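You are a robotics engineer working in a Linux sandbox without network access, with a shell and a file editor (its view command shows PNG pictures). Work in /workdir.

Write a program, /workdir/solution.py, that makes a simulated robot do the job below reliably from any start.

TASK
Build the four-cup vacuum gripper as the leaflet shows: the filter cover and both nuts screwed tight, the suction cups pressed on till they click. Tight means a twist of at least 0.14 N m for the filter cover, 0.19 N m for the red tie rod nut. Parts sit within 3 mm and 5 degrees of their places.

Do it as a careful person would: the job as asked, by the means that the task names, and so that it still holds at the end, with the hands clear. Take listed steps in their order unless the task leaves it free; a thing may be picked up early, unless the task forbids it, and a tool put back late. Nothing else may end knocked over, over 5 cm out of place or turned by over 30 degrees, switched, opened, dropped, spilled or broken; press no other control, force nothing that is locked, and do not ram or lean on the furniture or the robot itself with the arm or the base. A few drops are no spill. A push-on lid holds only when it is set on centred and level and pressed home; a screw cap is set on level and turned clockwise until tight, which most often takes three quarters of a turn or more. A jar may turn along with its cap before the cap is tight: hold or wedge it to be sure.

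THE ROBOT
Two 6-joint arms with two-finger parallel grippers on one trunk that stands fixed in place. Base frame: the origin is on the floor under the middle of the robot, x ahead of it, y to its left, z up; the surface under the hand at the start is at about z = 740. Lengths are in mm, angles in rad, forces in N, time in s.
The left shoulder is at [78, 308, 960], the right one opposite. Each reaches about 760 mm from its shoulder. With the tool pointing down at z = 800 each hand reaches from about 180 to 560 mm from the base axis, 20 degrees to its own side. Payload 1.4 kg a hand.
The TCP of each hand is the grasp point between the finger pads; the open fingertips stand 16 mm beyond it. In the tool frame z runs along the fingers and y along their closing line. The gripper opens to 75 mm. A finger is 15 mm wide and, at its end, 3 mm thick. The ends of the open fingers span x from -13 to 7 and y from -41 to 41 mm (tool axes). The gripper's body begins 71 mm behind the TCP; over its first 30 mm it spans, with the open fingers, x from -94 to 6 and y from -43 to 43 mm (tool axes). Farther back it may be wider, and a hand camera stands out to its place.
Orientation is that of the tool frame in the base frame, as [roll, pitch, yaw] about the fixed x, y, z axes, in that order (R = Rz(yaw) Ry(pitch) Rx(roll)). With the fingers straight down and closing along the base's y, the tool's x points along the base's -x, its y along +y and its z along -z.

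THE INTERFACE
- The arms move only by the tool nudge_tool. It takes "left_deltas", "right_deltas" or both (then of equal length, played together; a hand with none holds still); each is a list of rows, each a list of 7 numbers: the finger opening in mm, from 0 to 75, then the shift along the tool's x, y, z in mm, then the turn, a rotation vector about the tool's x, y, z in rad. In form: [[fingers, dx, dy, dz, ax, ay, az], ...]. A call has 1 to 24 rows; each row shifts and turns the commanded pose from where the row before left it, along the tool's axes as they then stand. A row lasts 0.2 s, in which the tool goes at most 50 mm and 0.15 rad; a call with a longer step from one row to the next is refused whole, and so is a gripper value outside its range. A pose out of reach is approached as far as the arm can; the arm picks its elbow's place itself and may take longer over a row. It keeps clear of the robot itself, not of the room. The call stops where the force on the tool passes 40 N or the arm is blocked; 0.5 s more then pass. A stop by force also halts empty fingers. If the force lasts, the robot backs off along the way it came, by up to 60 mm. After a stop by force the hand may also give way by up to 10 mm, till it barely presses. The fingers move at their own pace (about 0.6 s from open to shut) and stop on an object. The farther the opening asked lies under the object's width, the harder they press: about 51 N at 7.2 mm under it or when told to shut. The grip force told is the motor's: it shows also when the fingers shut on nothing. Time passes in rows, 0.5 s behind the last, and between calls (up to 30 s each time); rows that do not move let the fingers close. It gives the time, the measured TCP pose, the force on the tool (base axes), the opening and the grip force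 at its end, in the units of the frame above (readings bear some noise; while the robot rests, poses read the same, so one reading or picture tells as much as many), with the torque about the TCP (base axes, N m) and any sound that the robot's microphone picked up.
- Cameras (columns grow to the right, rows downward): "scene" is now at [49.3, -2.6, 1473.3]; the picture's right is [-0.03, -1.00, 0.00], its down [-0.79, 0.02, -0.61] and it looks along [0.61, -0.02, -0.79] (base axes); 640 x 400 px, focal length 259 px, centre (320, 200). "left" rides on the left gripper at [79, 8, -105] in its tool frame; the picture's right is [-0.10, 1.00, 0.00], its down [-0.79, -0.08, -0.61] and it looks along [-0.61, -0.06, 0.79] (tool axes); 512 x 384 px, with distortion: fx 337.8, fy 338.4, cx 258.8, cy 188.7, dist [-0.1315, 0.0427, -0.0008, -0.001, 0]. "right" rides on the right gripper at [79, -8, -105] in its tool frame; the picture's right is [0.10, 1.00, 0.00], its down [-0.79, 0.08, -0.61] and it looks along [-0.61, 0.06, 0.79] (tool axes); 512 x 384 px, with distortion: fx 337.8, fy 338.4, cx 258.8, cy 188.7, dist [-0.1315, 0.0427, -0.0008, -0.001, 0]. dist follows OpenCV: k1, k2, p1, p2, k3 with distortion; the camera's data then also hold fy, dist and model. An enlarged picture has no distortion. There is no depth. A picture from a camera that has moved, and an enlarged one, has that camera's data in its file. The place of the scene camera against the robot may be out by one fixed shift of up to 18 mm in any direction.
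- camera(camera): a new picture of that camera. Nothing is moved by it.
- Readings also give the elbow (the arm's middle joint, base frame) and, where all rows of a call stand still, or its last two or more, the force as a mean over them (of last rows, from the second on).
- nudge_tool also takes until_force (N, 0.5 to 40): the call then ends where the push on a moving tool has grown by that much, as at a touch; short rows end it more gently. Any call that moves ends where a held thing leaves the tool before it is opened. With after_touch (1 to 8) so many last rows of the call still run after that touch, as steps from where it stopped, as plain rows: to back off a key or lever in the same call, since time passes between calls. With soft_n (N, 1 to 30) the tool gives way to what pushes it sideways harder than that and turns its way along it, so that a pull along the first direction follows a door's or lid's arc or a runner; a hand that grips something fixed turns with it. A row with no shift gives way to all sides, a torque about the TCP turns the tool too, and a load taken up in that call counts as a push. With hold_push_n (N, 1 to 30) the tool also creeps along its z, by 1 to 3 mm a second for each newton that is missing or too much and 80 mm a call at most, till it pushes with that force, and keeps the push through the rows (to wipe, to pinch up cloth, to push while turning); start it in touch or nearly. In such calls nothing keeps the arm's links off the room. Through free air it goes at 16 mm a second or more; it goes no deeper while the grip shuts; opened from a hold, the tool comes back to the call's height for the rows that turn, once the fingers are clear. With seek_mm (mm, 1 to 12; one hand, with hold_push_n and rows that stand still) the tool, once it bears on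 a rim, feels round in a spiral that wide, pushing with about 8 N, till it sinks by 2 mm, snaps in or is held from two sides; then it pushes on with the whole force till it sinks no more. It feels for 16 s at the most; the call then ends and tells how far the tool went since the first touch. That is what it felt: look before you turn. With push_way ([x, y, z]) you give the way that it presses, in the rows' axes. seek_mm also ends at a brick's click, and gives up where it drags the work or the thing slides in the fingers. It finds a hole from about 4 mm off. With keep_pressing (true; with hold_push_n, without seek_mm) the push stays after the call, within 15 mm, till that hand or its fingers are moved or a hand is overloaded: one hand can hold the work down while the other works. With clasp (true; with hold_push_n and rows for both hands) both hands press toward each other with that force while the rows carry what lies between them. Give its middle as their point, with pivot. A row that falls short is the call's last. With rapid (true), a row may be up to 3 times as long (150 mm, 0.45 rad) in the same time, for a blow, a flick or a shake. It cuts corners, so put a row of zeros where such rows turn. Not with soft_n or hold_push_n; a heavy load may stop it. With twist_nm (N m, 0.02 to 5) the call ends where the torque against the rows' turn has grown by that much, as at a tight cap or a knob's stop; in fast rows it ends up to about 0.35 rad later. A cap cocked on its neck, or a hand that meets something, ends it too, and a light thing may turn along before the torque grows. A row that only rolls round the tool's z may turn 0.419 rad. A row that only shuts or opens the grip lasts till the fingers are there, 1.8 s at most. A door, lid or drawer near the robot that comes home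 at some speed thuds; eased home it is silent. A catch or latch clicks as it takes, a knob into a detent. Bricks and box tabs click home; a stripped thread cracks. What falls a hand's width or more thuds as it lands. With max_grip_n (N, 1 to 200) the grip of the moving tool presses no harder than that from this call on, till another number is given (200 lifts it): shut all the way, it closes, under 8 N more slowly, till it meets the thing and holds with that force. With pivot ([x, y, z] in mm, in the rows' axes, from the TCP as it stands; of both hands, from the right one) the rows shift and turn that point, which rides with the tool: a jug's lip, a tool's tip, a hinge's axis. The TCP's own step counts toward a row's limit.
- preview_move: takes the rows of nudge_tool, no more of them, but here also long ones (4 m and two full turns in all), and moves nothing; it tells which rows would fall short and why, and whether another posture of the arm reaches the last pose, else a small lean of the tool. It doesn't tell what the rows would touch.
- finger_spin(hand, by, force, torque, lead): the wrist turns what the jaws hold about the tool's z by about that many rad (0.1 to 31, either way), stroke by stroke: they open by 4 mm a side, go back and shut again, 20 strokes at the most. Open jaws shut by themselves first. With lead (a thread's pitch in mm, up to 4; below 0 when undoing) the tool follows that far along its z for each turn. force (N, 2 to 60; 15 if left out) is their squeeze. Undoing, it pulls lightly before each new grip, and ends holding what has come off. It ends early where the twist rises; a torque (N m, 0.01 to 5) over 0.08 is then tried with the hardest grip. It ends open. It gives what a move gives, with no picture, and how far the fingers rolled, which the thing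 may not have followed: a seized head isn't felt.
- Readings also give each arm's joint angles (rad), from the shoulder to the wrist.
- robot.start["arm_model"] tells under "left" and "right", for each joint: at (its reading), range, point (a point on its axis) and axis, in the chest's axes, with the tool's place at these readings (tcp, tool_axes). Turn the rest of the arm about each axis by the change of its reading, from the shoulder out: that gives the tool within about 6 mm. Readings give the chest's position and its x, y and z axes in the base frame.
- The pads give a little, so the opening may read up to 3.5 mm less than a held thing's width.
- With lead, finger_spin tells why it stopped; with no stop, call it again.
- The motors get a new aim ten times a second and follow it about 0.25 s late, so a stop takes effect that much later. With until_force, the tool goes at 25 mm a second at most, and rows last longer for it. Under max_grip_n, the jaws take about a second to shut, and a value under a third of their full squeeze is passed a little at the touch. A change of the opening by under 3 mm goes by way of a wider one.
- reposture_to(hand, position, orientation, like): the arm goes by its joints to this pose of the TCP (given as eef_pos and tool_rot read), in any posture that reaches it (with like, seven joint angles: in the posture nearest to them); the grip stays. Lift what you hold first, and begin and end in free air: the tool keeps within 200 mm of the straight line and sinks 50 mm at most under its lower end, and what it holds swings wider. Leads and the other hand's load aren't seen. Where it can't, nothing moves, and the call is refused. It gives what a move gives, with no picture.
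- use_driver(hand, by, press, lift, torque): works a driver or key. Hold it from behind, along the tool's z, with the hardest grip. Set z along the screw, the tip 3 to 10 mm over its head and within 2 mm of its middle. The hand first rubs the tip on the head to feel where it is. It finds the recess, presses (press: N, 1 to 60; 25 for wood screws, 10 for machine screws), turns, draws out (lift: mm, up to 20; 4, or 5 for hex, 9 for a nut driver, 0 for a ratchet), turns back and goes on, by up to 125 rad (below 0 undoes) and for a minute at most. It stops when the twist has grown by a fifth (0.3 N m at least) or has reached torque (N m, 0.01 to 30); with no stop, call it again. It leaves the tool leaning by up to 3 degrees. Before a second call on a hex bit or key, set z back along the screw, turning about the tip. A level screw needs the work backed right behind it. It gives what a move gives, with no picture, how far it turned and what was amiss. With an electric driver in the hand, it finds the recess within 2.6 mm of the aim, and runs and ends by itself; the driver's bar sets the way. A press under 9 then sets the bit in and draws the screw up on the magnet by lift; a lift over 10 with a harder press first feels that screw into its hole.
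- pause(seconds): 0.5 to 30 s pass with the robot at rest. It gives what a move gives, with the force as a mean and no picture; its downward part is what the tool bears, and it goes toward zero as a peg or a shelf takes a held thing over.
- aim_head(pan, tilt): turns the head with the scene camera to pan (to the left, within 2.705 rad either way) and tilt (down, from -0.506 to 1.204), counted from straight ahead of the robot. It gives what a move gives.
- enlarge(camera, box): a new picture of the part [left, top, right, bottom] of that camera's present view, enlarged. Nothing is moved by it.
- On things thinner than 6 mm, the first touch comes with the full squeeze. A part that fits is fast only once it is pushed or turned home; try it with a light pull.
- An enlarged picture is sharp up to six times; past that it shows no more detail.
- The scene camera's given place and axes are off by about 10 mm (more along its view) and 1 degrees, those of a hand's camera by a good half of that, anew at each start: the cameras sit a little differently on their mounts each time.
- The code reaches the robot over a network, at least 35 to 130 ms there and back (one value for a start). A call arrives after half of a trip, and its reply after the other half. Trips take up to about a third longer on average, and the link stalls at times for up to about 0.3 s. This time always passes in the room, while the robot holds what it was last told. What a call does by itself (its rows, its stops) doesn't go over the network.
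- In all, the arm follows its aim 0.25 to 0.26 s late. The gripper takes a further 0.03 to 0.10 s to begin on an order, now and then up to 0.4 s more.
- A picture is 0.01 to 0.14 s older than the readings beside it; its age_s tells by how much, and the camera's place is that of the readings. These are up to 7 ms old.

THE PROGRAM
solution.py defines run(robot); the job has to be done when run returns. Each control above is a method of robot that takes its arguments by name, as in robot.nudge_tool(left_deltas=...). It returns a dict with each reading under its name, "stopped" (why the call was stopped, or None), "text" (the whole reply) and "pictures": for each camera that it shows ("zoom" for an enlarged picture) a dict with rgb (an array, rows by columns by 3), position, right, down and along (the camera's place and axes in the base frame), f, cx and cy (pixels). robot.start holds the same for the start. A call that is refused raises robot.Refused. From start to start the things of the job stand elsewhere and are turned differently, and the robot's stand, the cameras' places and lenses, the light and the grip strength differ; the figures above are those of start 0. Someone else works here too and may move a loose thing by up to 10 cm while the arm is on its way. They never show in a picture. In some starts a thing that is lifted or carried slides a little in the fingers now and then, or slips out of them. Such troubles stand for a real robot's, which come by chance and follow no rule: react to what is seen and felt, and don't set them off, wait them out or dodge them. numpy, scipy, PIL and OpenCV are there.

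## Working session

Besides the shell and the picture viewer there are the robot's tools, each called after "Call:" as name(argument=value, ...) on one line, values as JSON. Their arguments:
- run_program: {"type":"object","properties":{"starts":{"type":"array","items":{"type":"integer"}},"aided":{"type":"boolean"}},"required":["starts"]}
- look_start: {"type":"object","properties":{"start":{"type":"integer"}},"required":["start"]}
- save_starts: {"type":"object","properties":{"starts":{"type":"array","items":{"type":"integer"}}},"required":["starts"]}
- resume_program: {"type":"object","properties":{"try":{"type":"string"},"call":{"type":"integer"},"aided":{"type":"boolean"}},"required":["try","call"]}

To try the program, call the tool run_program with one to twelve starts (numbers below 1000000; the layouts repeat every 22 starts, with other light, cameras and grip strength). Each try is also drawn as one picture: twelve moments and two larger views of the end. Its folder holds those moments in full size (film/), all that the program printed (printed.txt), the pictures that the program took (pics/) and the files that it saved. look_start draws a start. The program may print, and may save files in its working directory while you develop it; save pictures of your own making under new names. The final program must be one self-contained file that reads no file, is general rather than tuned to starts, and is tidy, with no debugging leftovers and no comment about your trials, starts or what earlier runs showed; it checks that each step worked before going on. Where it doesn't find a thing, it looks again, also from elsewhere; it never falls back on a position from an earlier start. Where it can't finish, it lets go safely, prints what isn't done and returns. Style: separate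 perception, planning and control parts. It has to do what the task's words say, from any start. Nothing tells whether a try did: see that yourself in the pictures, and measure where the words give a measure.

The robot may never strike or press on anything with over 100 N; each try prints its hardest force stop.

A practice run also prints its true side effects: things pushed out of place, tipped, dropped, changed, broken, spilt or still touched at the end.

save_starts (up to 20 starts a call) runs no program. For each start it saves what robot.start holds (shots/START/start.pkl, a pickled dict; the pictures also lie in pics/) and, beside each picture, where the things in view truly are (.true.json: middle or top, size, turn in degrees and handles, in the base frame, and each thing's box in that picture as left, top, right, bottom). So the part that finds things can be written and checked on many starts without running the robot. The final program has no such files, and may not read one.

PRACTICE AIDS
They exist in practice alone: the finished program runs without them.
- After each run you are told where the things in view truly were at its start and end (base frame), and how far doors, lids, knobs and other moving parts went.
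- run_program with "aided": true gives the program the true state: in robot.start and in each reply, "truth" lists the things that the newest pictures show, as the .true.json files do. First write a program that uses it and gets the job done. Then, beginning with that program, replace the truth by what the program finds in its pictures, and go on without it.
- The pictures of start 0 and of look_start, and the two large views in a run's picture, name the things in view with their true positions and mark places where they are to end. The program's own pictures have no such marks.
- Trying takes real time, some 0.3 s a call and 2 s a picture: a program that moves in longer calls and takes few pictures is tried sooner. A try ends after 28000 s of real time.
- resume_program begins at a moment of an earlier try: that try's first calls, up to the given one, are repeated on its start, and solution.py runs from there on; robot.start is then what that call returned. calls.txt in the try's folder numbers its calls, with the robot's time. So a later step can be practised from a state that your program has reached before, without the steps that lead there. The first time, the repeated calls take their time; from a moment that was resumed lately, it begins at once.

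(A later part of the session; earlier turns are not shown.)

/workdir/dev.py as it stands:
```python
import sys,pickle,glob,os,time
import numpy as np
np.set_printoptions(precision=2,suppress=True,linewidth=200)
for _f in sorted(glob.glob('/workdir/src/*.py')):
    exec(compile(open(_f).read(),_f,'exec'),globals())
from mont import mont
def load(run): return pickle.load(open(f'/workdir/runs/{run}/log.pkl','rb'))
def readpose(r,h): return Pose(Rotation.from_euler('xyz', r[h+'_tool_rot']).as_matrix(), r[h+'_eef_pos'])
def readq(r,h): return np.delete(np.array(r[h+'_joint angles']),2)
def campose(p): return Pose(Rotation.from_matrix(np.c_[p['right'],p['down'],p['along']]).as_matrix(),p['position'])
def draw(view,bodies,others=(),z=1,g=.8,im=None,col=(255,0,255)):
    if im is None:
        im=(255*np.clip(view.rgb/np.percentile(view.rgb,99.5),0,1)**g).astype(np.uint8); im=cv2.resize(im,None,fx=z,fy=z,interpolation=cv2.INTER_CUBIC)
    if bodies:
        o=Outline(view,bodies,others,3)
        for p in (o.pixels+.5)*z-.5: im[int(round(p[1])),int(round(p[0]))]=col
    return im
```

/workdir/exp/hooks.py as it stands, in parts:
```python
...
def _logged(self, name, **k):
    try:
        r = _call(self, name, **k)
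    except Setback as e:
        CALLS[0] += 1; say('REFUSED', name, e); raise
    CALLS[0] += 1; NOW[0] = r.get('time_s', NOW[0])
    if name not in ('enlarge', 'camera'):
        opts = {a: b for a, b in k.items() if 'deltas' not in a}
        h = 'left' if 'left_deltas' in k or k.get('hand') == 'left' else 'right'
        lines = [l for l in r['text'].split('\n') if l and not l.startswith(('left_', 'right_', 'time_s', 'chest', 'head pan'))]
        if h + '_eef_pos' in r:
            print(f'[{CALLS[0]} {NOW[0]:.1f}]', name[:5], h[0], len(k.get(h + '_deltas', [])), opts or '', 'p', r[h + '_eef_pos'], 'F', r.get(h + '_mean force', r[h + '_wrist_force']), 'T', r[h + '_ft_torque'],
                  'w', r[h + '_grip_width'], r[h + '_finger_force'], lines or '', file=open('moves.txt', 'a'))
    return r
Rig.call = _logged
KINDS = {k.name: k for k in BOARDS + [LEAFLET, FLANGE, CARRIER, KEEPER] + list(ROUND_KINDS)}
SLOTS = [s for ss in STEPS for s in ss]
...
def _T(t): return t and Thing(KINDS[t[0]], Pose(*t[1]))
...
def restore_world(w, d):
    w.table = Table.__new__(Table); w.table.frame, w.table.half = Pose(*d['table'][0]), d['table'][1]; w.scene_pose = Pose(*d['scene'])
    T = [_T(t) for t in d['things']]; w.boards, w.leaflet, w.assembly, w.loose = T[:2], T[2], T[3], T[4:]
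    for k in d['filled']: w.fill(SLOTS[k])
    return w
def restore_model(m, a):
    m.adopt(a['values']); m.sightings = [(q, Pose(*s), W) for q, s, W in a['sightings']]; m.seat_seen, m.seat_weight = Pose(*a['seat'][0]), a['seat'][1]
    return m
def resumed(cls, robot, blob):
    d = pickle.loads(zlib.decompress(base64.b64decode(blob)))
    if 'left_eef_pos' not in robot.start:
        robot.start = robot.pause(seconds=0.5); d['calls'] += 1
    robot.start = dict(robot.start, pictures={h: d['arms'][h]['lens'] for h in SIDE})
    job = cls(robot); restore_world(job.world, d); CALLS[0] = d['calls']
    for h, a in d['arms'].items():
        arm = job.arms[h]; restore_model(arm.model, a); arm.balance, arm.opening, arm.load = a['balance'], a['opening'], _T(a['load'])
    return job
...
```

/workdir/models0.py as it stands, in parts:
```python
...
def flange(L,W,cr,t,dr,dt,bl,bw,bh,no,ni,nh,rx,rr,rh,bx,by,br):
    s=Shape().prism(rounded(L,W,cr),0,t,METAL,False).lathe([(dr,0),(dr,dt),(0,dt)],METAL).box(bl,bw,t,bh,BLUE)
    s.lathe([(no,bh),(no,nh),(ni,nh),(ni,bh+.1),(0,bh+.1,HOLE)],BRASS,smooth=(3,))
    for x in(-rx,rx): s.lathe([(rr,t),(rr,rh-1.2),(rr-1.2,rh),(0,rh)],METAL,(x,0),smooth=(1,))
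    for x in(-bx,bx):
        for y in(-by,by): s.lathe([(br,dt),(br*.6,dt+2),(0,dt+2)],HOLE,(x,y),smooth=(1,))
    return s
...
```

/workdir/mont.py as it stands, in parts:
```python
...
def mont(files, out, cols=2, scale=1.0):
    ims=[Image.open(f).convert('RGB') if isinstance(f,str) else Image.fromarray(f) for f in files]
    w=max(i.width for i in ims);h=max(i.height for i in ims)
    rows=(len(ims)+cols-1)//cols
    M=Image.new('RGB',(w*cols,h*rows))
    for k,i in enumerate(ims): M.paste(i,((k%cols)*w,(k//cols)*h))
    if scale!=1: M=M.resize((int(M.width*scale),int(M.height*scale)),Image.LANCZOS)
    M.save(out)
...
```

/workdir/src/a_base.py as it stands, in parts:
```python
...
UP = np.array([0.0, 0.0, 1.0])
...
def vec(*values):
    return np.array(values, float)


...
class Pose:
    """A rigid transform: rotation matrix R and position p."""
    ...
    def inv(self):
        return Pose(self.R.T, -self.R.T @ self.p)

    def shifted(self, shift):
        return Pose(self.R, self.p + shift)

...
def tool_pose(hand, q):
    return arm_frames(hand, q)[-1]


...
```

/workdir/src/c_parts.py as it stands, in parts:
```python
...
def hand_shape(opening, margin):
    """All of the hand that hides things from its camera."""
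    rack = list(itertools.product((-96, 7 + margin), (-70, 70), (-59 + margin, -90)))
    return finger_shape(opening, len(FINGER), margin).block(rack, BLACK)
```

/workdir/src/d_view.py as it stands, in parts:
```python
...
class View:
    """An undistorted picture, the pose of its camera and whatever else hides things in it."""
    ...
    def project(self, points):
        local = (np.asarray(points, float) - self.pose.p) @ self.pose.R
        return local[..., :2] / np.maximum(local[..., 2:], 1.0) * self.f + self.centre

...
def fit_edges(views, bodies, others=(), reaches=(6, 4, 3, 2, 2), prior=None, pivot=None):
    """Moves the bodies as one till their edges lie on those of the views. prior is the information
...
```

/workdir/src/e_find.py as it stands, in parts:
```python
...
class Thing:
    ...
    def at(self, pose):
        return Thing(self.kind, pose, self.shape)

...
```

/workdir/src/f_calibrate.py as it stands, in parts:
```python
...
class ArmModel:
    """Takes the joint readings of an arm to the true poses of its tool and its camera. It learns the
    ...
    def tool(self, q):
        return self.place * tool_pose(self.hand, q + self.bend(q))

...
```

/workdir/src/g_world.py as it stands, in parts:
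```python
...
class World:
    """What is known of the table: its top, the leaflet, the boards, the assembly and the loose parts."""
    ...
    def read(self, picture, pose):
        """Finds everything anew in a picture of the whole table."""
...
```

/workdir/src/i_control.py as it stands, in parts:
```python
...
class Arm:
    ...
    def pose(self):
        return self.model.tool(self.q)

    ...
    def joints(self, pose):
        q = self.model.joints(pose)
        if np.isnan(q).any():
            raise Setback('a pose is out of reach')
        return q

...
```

```bash
cd /workdir && cat runs/013_start5/log.txt; tail -32 runs/013_start5/moves.txt | cut -c1-260; tail -8 runs/013_start7/log.txt; tail -5 runs/013_start5/calls.txt; cat mont.py
```

```text
[19 6s] CHECKPOINT survey
[25 21s] left bearing 0.74 1465 [14.54  9.66  1.14] [ 1.09 -1.3  -2.42]
[27 26s] left bearing 0.74 1532 [ 1.67  1.26 -1.76] [0.31 0.24 0.22]
[29 29s] left bearing 0.69 878 [ 0.49  2.11 -1.49] [-0.18  0.13  0.12]
[31 36s] left bearing 0.71 1713 [-0.63 -1.63 -0.45] [ 0.21  0.08 -0.08]
[33 40s] left bearing 0.68 894 [0.37 0.39 0.03] [ 0.34 -0.12  0.08]
[35 45s] left bearing 0.66 999 [ 1.64 -0.61 -2.04] [-0.34 -0.2  -0.25]
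[37 48s] left bearing 0.67 1366 [-0.47 -0.26  0.7 ] [-0.07  0.09  0.03]
[39 53s] left bearing 0.73 1704 [-0.55 -0.6  -0.4 ] [ 0.07 -0.43  0.  ]
[41 57s] left bearing 0.65 898 [0.77 1.42 1.39] [ 0.08 -0.07  0.07]
[44 66s] left bearing 0.77 948 [-0.56  0.75 -0.59] [-0.89  0.23 -0.4 ]
[44 66s] left [-0.18  0.12 -0.02 -0.05  0.26 -1.03  0.47  0.27 -0.05 -0.09 -0.79  0.18  0.83 -0.06  0.27  0.39  1.   -0.25  0.8  -0.54 -0.06  0.8 ] [1.0, 1.1, 2.2, 1.6, 1.4, 2.2, 0.9, 1.8, 2.4, 2.9]
[51 76s] right bearing 0.71 1267 [16.47 -1.36 -5.99] [-2.77  2.01 -1.33]
[53 80s] right bearing 0.75 1642 [ 1.1  -2.24 -0.41] [ 0.2  -0.79  0.14]
[55 84s] right bearing 0.71 839 [-1.2  -1.48 -0.25] [ 0.3  -0.18  0.05]
[57 91s] right bearing 0.75 1558 [0.37 0.53 0.04] [-0.    0.02  0.3 ]
[59 94s] right bearing 0.75 1175 [-0.49  0.69 -0.1 ] [-0.18 -0.17  0.02]
[61 100s] right bearing 0.73 974 [0.92 1.02 0.42] [-0.11  0.19  0.13]
[63 103s] right bearing 0.72 1693 [-0.4   0.98 -0.28] [ 0.08 -0.06 -0.05]
[65 109s] right bearing 0.77 705 [0.28 0.34 0.84] [0.04 0.33 0.06]
[67 114s] right bearing 0.76 2017 [-0.07 -0.2  -0.23] [-0.1  -0.04  0.2 ]
[69 119s] right bearing 0.74 902 [ 0.39 -0.84  1.41] [ 0.41  0.07 -0.11]
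[69 119s] right [ 0.23  0.37 -0.06  1.02  0.32  0.57  1.34  0.42 -0.09 -0.01 -0.83  0.23  0.41  0.36  0.48  0.37  0.97  0.45  0.76 -0.88 -0.02  0.04] [1.1, 1.5, 1.1, 1.1, 0.9, 1.4, 1.1, 1.3, 1.3, 2.5]
[69 119s] CHECKPOINT calibrated
[69 119s] site [410.  50. 740.] 90.0 right -0.0 41
[71 124s] flange 0.5889648524673171 0.7764856 [ 0.63  0.27 -0.5  -0.   -0.   -0.  ]
[73 128s] [-0.49  0.38 -0.04 -0.    0.   -0.  ]
[76 133s] [ 0.39  0.78 -0.18 -0.   -0.   -0.  ]
[80 137s] CHECKPOINT gripped
[87 146s] [ 1.63 10.36 -5.46  0.05 -0.   -0.  ]
[91 150s] flange 0.6234369308235995 0.7847811 [ -0.88 -11.25   0.11  -0.    -0.    -0.01]
[92 154s] CHECKPOINT placed
[43 65.5] nudge l 10  p [412.6, 319.2, 894.2] F [-0.7, -0.3, -0.3] T [0.04, -0.03, 0.02] w 74.9 0.1 ["left joints allow a turn about the tool's z of: [4.014, -0.175]"]
[45 69.8] nudge l 15  p [309.2, 452.0, 1150.2] F [0.4, 1.1, -0.6] T [-0.04, 0.01, -0.01] w 74.9 0.1 ["left joints allow a turn about the tool's z of: [2.094, -2.094]"]
[46 73.2] nudge r 14  p [389.5, -53.2, 875.5] F [-0.2, -0.9, -0.1] T [0.05, 0.0, -0.03] w 74.9 0.0 ["right joints allow a turn about the tool's z of: [2.269, -1.92]"]
[47 74.4] nudge r 1  p [389.3, -53.6, 874.4] F [-0.38, -0.17, 0.13] T [-0.04, -0.02, 0.0] w 19.8 0.0 ["right joints allow a turn about the tool's z of: [2.269, -1.92]"]
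[49 75.7] nudge r 1  p [389.0, -54.0, 873.7] F [-0.11, -0.16, 0.16] T [0.01, -0.02, 0.03] w 74.9 0.0 ["right joints allow a turn about the tool's z of: [2.269, -1.92]"]
[52 80.5] nudge r 14  p [312.4, 79.8, 881.0] F [-0.1, -0.7, 0.3] T [-0.02, 0.02, -0.03] w 74.9 0.0 ["right joints allow a turn about the tool's z of: [0.349, -3.84]"]
[54 84.3] nudge r 10  p [455.5, -15.6, 950.8] F [0.1, 0.5, 0.3] T [0.02, -0.02, 0.0] w 74.9 0.1 ["right joints allow a turn about the tool's z of: [0.175, -0.698]"]
[56 90.7] nudge r 24  p [479.8, -160.1, 878.7] F [0.8, -0.1, -0.3] T [-0.03, -0.02, -0.01] w 74.9 0.1 ["right joints allow a turn about the tool's z of: [3.84, -0.349]"]
[58 94.4] nudge r 10  p [434.1, -11.2, 950.9] F [0.8, 0.7, 0.7] T [-0.02, 0.03, -0.02] w 74.9 0.1 ["right joints allow a turn about the tool's z of: [1.396, -0.175]"]
[60 100.3] nudge r 21  p [385.1, -336.0, 891.1] F [2.5, 0.3, 0.1] T [-0.04, 0.03, -0.01] w 74.9 0.1 ["right joints allow a turn about the tool's z of: [2.269, -1.92]"]
[62 103.4] nudge r 10  p [324.8, -56.2, 881.4] F [0.7, 0.7, -0.1] T [0.02, 0.02, -0.02] w 74.9 0.1 ["right joints allow a turn about the tool's z of: [0.349, -3.84]"]
[64 109.3] nudge r 24  p [416.0, -172.2, 893.2] F [0.3, 0.7, 0.0] T [0.03, 0.03, 0.01] w 74.9 0.0 ["right joints allow a turn about the tool's z of: [4.014, -0.175]"]
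[66 113.6] nudge r 16  p [274.3, -417.0, 880.1] F [0.4, -0.7, -0.1] T [0.0, 0.03, 0.02] w 74.9 0.1 ["right joints allow a turn about the tool's z of: [3.491, -0.873]"]
[68 118.9] nudge r 21  p [415.8, -360.4, 893.8] F [-0.4, 0.1, 0.3] T [-0.01, 0.04, 0.02] w 74.9 0.1 ["right joints allow a turn about the tool's z of: [0.349, -3.84]"]
[70 124.3] nudge r 16  p [426.9, -8.9, 830.5] F [0.0, -0.4, 1.1] T [-0.02, 0.03, -0.01] w 40.7 0.1 ["right joints allow a turn about the tool's z of: [0.873, -3.142]"]
[72 126.4] nudge r 4  p [427.0, -8.9, 800.0] F [1.9, 1.7, 0.2] T [0.02, 0.05, 0.0] w 40.7 0.1 ["right joints allow a turn about the tool's z of: [0.873, -3.142]"]
[73 128.0] nudge r 5 {'until_force': 8} p [427.9, -10.4, 787.5] F [0.6, 1.1, 1.2] T [-0.04, 0.0, 0.04] w 40.7 0.0 ["right joints allow a turn about the tool's z of: [0.873, -3.142]"]
[74 129.8] nudge r 6  p [427.7, -10.2, 787.4] F [0.5, 0.5, 0.7] T [0.03, -0.02, -0.03] w 40.7 0.1 ["right joints allow a turn about the tool's z of: [0.873, -3.142]"]
[75 131.6] nudge r 6  p [427.5, -10.1, 787.5] F [-0.5, 0.0, -0.2] T [0.03, -0.01, 0.01] w 40.7 0.1 ["right joints allow a turn about the tool's z of: [0.873, -3.142]"]
[76 133.4] nudge r 6  p [427.0, -10.8, 787.6] F [1.4, 1.3, 1.0] T [0.0, -0.03, 0.01] w 40.7 0.0 ["right joints allow a turn about the tool's z of: [0.873, -3.142]"]
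[78 134.7] nudge r 3  p [426.9, -11.0, 787.4] F [0.69, 0.61, 0.42] T [0.0, -0.01, 0.01] w 40.7 0.0 ["right joints allow a turn about the tool's z of: [0.873, -3.142]"]
[79 135.7] nudge r 1  p [427.1, -10.9, 787.8] F [-1.54, -1.1, 0.04] T [0.27, -0.2, 0.0] w 23.4 50.2 ["right joints allow a turn about the tool's z of: [0.873, -3.142]"]
[80 136.9] nudge r 3  p [427.1, -10.9, 787.8] F [-1.5, -1.05, -0.06] T [0.25, -0.25, 0.0] w 23.4 50.0 ["right joints allow a turn about the tool's z of: [0.873, -3.142]"]
[81 138.7] nudge r 6  p [421.3, -18.1, 794.2] F [-0.2, -0.6, -7.8] T [0.05, -0.03, 0.02] w 23.4 50.1 ["right joints allow a turn about the tool's z of: [0.873, -3.142]"]
[82 139.9] nudge r 3  p [421.3, -18.1, 794.1] F [-0.72, -0.12, -6.9] T [0.04, 0.02, 0.0] w 23.4 50.2 ["right joints allow a turn about the tool's z of: [0.873, -3.142]"]
[84 142.9] nudge r 11  p [390.8, 45.3, 821.4] F [-0.9, 0.8, -7.0] T [0.02, 0.0, -0.01] w 23.4 50.7 ["right joints allow a turn about the tool's z of: [0.698, -3.316]"]
[85 144.1] nudge r 3  p [390.7, 45.2, 820.9] F [0.41, 0.49, -6.64] T [0.01, 0.05, 0.02] w 23.4 49.6 ["right joints allow a turn about the tool's z of: [0.698, -3.316]"]
[87 145.9] nudge r 13 {'until_force': 4} p [387.5, 38.2, 794.0] F [0.8, -0.1, -6.2] T [0.04, 0.02, -0.01] w 23.4 50.0 ["right joints allow a turn about the tool's z of: [0.698, -3.316]", "stopped in row 5 (right hand): the force on the tool changed by as much 
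[88 147.1] nudge r 3  p [387.5, 38.2, 794.0] F [-0.17, 0.4, -6.62] T [0.07, 0.01, -0.01] w 23.4 49.8 ["right joints allow a turn about the tool's z of: [0.698, -3.316]"]
[89 148.1] nudge r 1  p [389.2, 41.8, 802.4] F [0.61, 0.81, -2.0] T [-0.04, -0.05, 0.01] w 39.6 0.0 ["right joints allow a turn about the tool's z of: [0.698, -3.316]"]
[90 149.5] nudge r 4  p [391.2, 42.8, 849.6] F [-1.2, 0.2, -0.7] T [-0.05, 0.0, 0.03] w 39.6 0.1 ["right joints allow a turn about the tool's z of: [0.698, -3.316]"]
[92 154.3] nudge r 18  p [310.8, -456.3, 1148.9] F [0.0, -0.3, 0.5] T [-0.01, -0.02, -0.03] w 39.6 0.1 ["right joints allow a turn about the tool's z of: [2.094, -2.094]"]
[70 114s] site [340. 130. 740.] 70.0 left -0.0 41
[73 123s] flange 0.6007453791138808 0.7756987 [-0.42 -0.49  0.2  -0.   -0.   -0.  ]
[75 127s] [ 0.76  0.05 -0.84 -0.   -0.01  0.  ]
[77 130s] [-0.02  0.34 -0.72 -0.   -0.   -0.  ]
[81 134s] CHECKPOINT gripped
[89 148s] [-1.98  1.43 -1.33  0.01  0.01  0.  ]
[93 152s] flange 0.6257518285291443 0.7679453 [ 3.73 -1.47  0.15 -0.   -0.   -0.01]
[94 156s] CHECKPOINT placed
88 147.1 s nudge_tool
89 148.1 s nudge_tool
90 149.5 s nudge_tool
91 149.6 s enlarge
92 154.3 s nudge_tool
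import sys
from PIL import Image
def mont(files, out, cols=2, scale=1.0):
    ims=[Image.open(f).convert('RGB') if isinstance(f,str) else Image.fromarray(f) for f in files]
    w=max(i.width for i in ims);h=max(i.height for i in ims)
    rows=(len(ims)+cols-1)//cols
    M=Image.new('RGB',(w*cols,h*rows))
    for k,i in enumerate(ims): M.paste(i,((k%cols)*w,(k//cols)*h))
    if scale!=1: M=M.resize((int(M.width*scale),int(M.height*scale)),Image.LANCZOS)
    M.save(out)
if __name__=='__main__':
    mont(sys.argv[4:],sys.argv[1],int(sys.argv[2]),float(sys.argv[3]))
```

View /workdir/tmp/a.png

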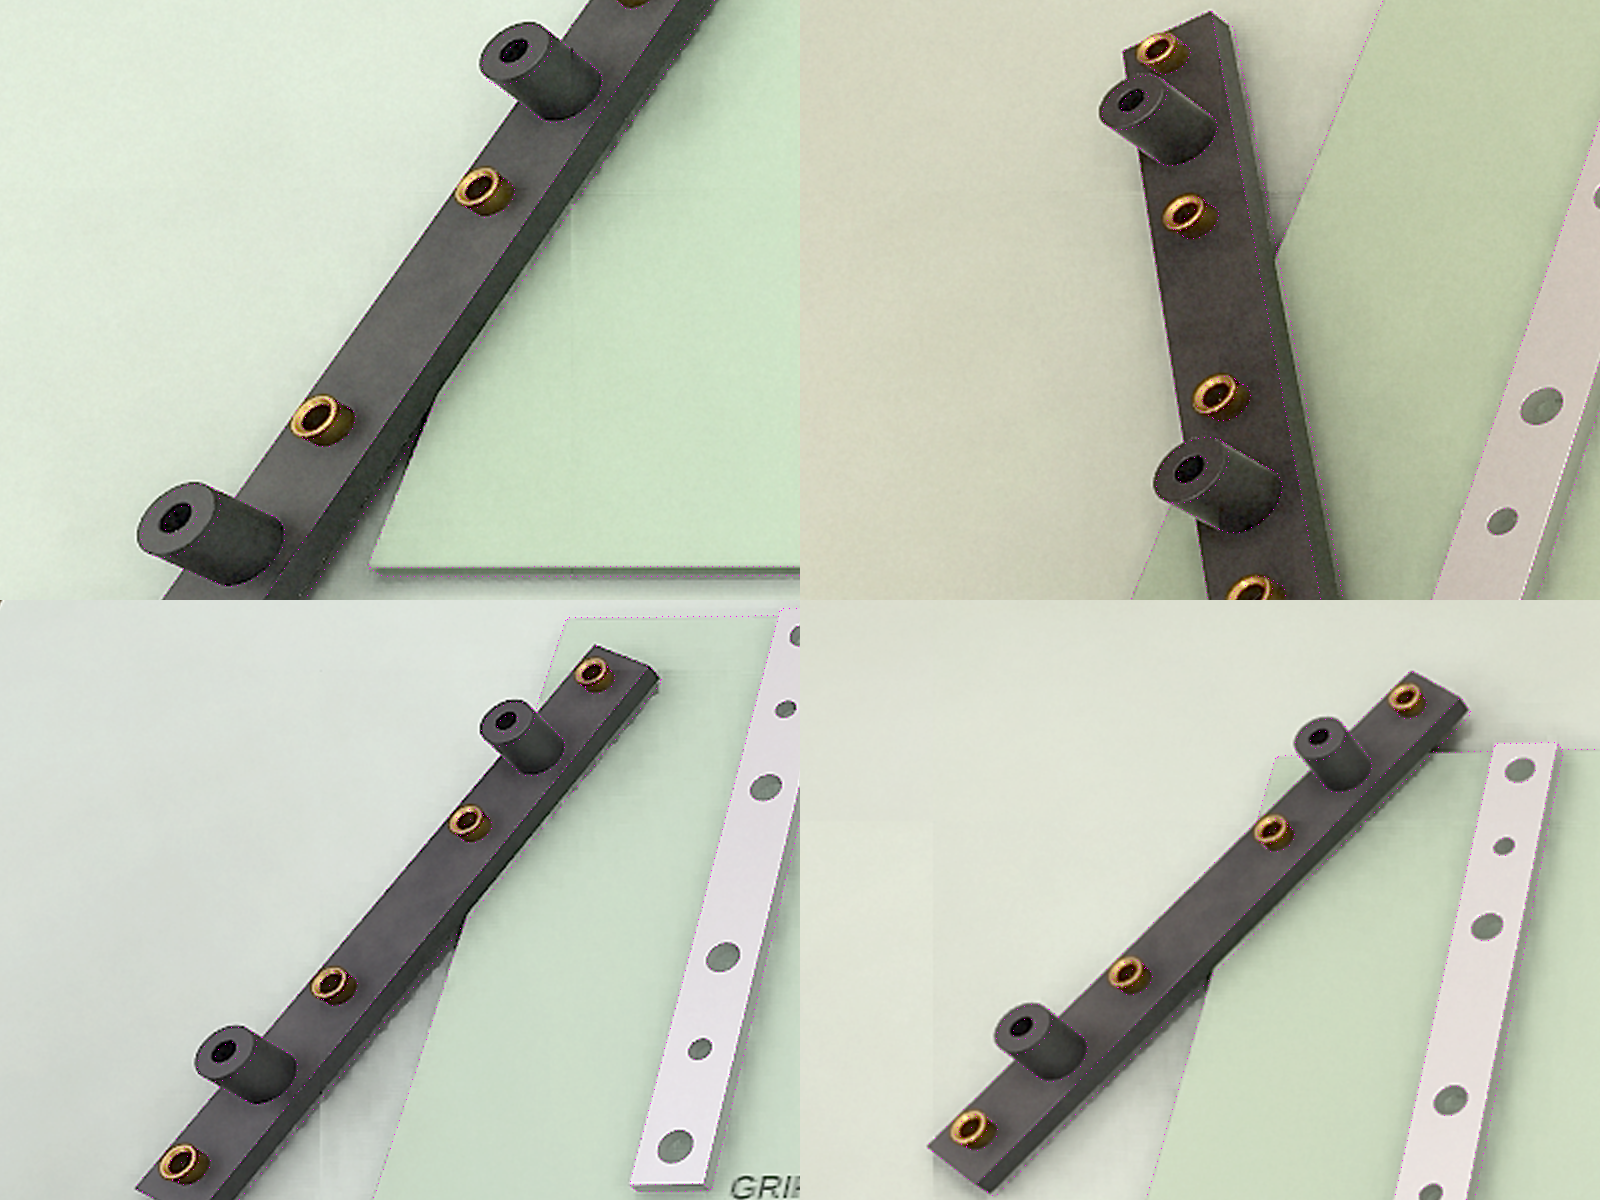

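```bash
cd /workdir && sed -i "s/if l and not l.startswith((/if l and 'joints allow' not in l and not l.startswith((/" exp/hooks.py; grep -n '^\[87\|^\[89' runs/013_start5/moves.txt runs/013_start7/moves.txt | cut -c1-600; tail -14 runs/013_start7/moves.txt | cut -c1-130; ./py mont.py tmp/a.png 3 0.65 $(ls runs/013_start5/v*.jpg | tail -5) $(ls runs/013_start5/v*.jpg | head -3 | tail -1)
```

```text
runs/013_start5/moves.txt:43:[87 145.9] nudge r 13 {'until_force': 4} p [387.5, 38.2, 794.0] F [0.8, -0.1, -6.2] T [0.04, 0.02, -0.01] w 23.4 50.0 ["right joints allow a turn about the tool's z of: [0.698, -3.316]", "stopped in row 5 (right hand): the force on the tool changed by as much as was asked; the commanded pose now lies on the row's line, as far along as the tool got"]
runs/013_start5/moves.txt:45:[89 148.1] nudge r 1  p [389.2, 41.8, 802.4] F [0.61, 0.81, -2.0] T [-0.04, -0.05, 0.01] w 39.6 0.0 ["right joints allow a turn about the tool's z of: [0.698, -3.316]"]
runs/013_start7/moves.txt:44:[87 145.0] nudge l 3  p [363.6, 112.7, 821.5] F [-0.09, 0.21, -6.82] T [0.0, 0.01, 0.01] w 23.4 57.2 ["left joints allow a turn about the tool's z of: [1.745, -2.443]"]
runs/013_start7/moves.txt:45:[89 148.5] nudge l 14 {'until_force': 4} p [360.7, 116.1, 785.6] F [0.5, -0.6, -4.7] T [0.1, 0.14, 0.02] w 23.4 57.3 ["left joints allow a turn about the tool's z of: [1.745, -2.443]"]
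[77 130.2] nudge l 6  p [444.8, 86.3, 784.5] F [0.7, 0.5, 1.7] T [0.0, -0.01, -0.01] w 41.0 0.0 ["left joints allow a turn about t
[79 131.5] nudge l 3  p [444.8, 86.4, 784.4] F [-0.31, 0.68, 0.74] T [0.0, -0.02, 0.0] w 41.0 0.0 ["left joints allow a turn about
[80 132.4] nudge l 1  p [445.0, 86.3, 784.5] F [2.11, -0.52, 0.86] T [0.13, 0.3, -0.04] w 23.4 57.0 ["left joints allow a turn abo
[81 133.6] nudge l 3  p [445.0, 86.4, 784.5] F [1.86, -0.66, 0.85] T [0.18, 0.28, -0.02] w 23.4 57.4 ["left joints allow a turn ab
[82 135.4] nudge l 6  p [433.5, 95.3, 789.6] F [-2.3, 1.4, -6.3] T [-0.06, -0.01, 0.03] w 23.4 56.7 ["left joints allow a turn abo
[83 136.6] nudge l 3  p [433.6, 94.8, 789.8] F [-0.17, 0.09, -7.22] T [-0.06, -0.01, -0.02] w 23.4 56.7 ["left joints allow a turn
[85 142.1] nudge l 24  p [364.1, 113.7, 879.7] F [-1.2, 1.5, -6.5] T [0.02, -0.04, 0.02] w 23.4 56.9 ["left joints allow a turn ab
[86 143.8] nudge l 6  p [363.6, 112.7, 821.4] F [0.4, -0.4, -7.3] T [0.05, 0.01, 0.01] w 23.4 57.0 ["left joints allow a turn abou
[87 145.0] nudge l 3  p [363.6, 112.7, 821.5] F [-0.09, 0.21, -6.82] T [0.0, 0.01, 0.01] w 23.4 57.2 ["left joints allow a turn ab
[89 148.5] nudge l 14 {'until_force': 4} p [360.7, 116.1, 785.6] F [0.5, -0.6, -4.7] T [0.1, 0.14, 0.02] w 23.4 57.3 ["left joints
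[90 149.6] nudge l 3  p [360.7, 116.1, 785.7] F [0.45, -0.22, -4.12] T [0.04, 0.12, 0.04] w 23.4 56.8 ["left joints allow a turn a
[91 150.6] nudge l 1  p [362.2, 115.6, 788.5] F [-0.18, 0.05, -0.34] T [-0.05, 0.02, -0.01] w 40.3 0.1 ["left joints allow a turn 
[92 152.0] nudge l 4  p [362.2, 116.5, 830.3] F [0.0, 0.7, 0.0] T [-0.04, 0.01, 0.03] w 40.3 0.0 ["left joints allow a turn about 
[94 156.2] nudge l 15  p [305.3, 450.2, 1154.1] F [1.7, 0.6, 2.7] T [-0.01, 0.02, 0.02] w 40.3 0.0 ["left joints allow a turn abou
```

View /workdir/tmp/a.png

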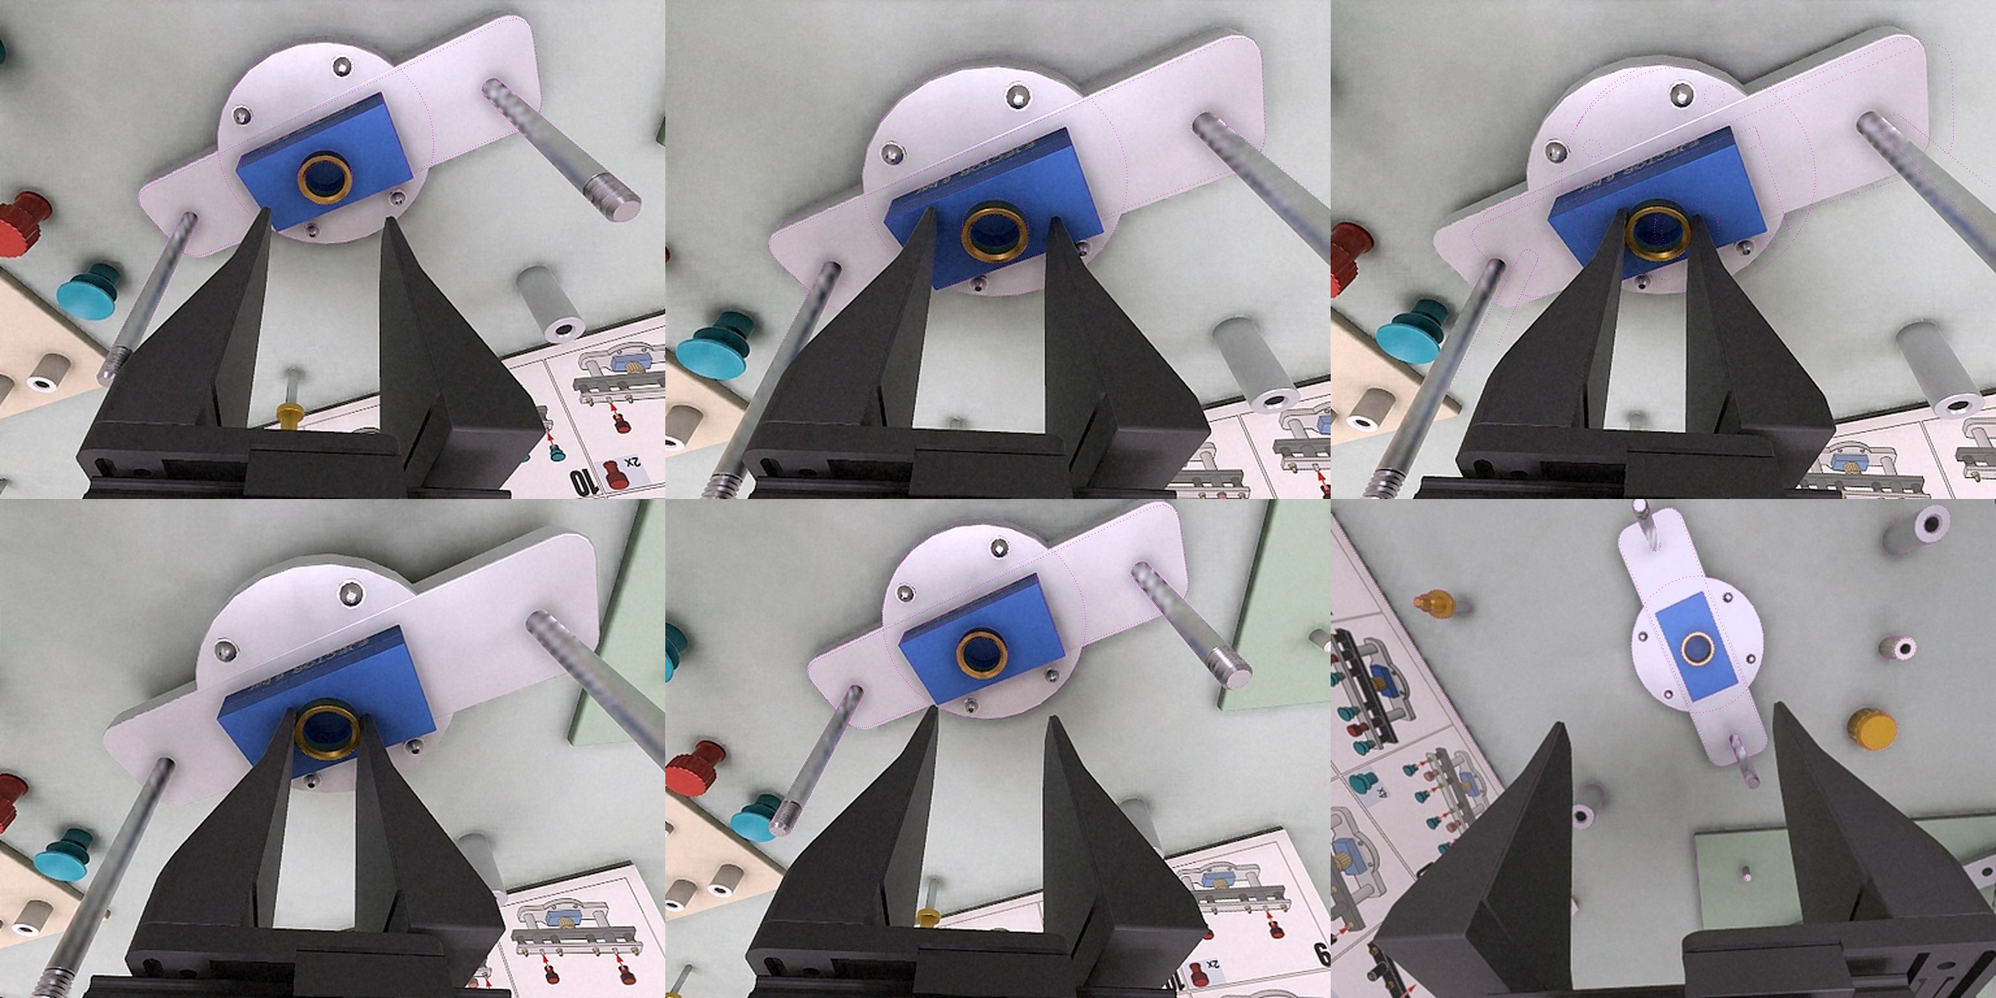

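```bash
cd /workdir && cat >> dev.py <<'EOF'
import io
_h=open('/workdir/exp/hooks.py').read()
exec(_h[_h.index('KINDS = {'):_h.index('def resumed')])
def rec(f):
    d=pickle.load(open(f,'rb')); w=restore_world(World(),d['state']); a=d['state']['arms'][d['hand']]; m=restore_model(ArmModel(d['hand']),a)
    v=View(d['picture'],Pose(*d['pose']),a['balance'],[(hand_shape(d['width'],0.7),m.mount.inv())])
    return w,m,v,d,_T(a['load'])
EOF
./py - <<'EOF'
from dev import *
for run,a,b in (('013_start5','before','lifted'),('013_start7','before','lifted')):
    w,m,v,d0,_=rec(glob.glob(f'runs/{run}/v*{a}.pkl')[0]); _,_,v1,d1,_=rec(glob.glob(f'runs/{run}/v*{b}.pkl')[0])
    qc=m.joints(m.tool(d0['q']).shifted(30*UP)); q=d1['q']; P=tool_pose(m.hand,q).p
    J=np.array([(tool_pose(m.hand,q+1e-5*e).p-P)/1e-5 for e in np.eye(6)])/1000
    tau=J@vec(0,0,-7); print('dq',(q-qc)*1000,'tau',tau,'K',tau/(q-qc))
EOF
ls runs/013_start5/pics | head -3; ./py - <<'EOF'
from dev import *
ims=[]
for f in (glob.glob('runs/013_start5/v*flange.pkl')[0],glob.glob('runs/013_start7/v*placed.pkl')[0]):
    w,m,v,d,_=rec(f); t=w.assembly; fit=fit_edges([v],[t.body],[],(12,8,6,4,3,2,2)); t=t.at(fit.motion*t.pose); print(fit.support,t.pose.p)
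    im=draw(v,[t.body],z=4); 
    for pt in ((0,0,35),(80,0,105),(-80,0,105)):
        c=(v.project(t.pose(pt))*4).astype(int); I=np.pad(im,((250,250),(250,250),(0,0))); 
        if (c>0).all() and (c<v.size*4).all(): ims.append(I[c[1]:c[1]+500,c[0]:c[0]+500])
mont(ims,'tmp/a.png',3)
EOF
```

```text
dq [  1.01  40.39  20.48 -15.67  19.61   2.46] tau [ 0.    3.06  1.54 -0.14  0.28 -0.  ] K [ 0.   75.66 75.31  8.87 14.07 -1.08]
dq [ -1.3   38.63  36.2  -21.69  15.32   0.41] tau [ 0.    2.83  1.53 -0.04  0.27  0.01] K [-0.   73.32 42.26  1.77 17.33 29.13]
000_left.json
000_left.png
000_right.json
0.591858445477249 [447.38  -7.   739.26]
0.6250578597465526 [343.74 128.48 740.08]
```

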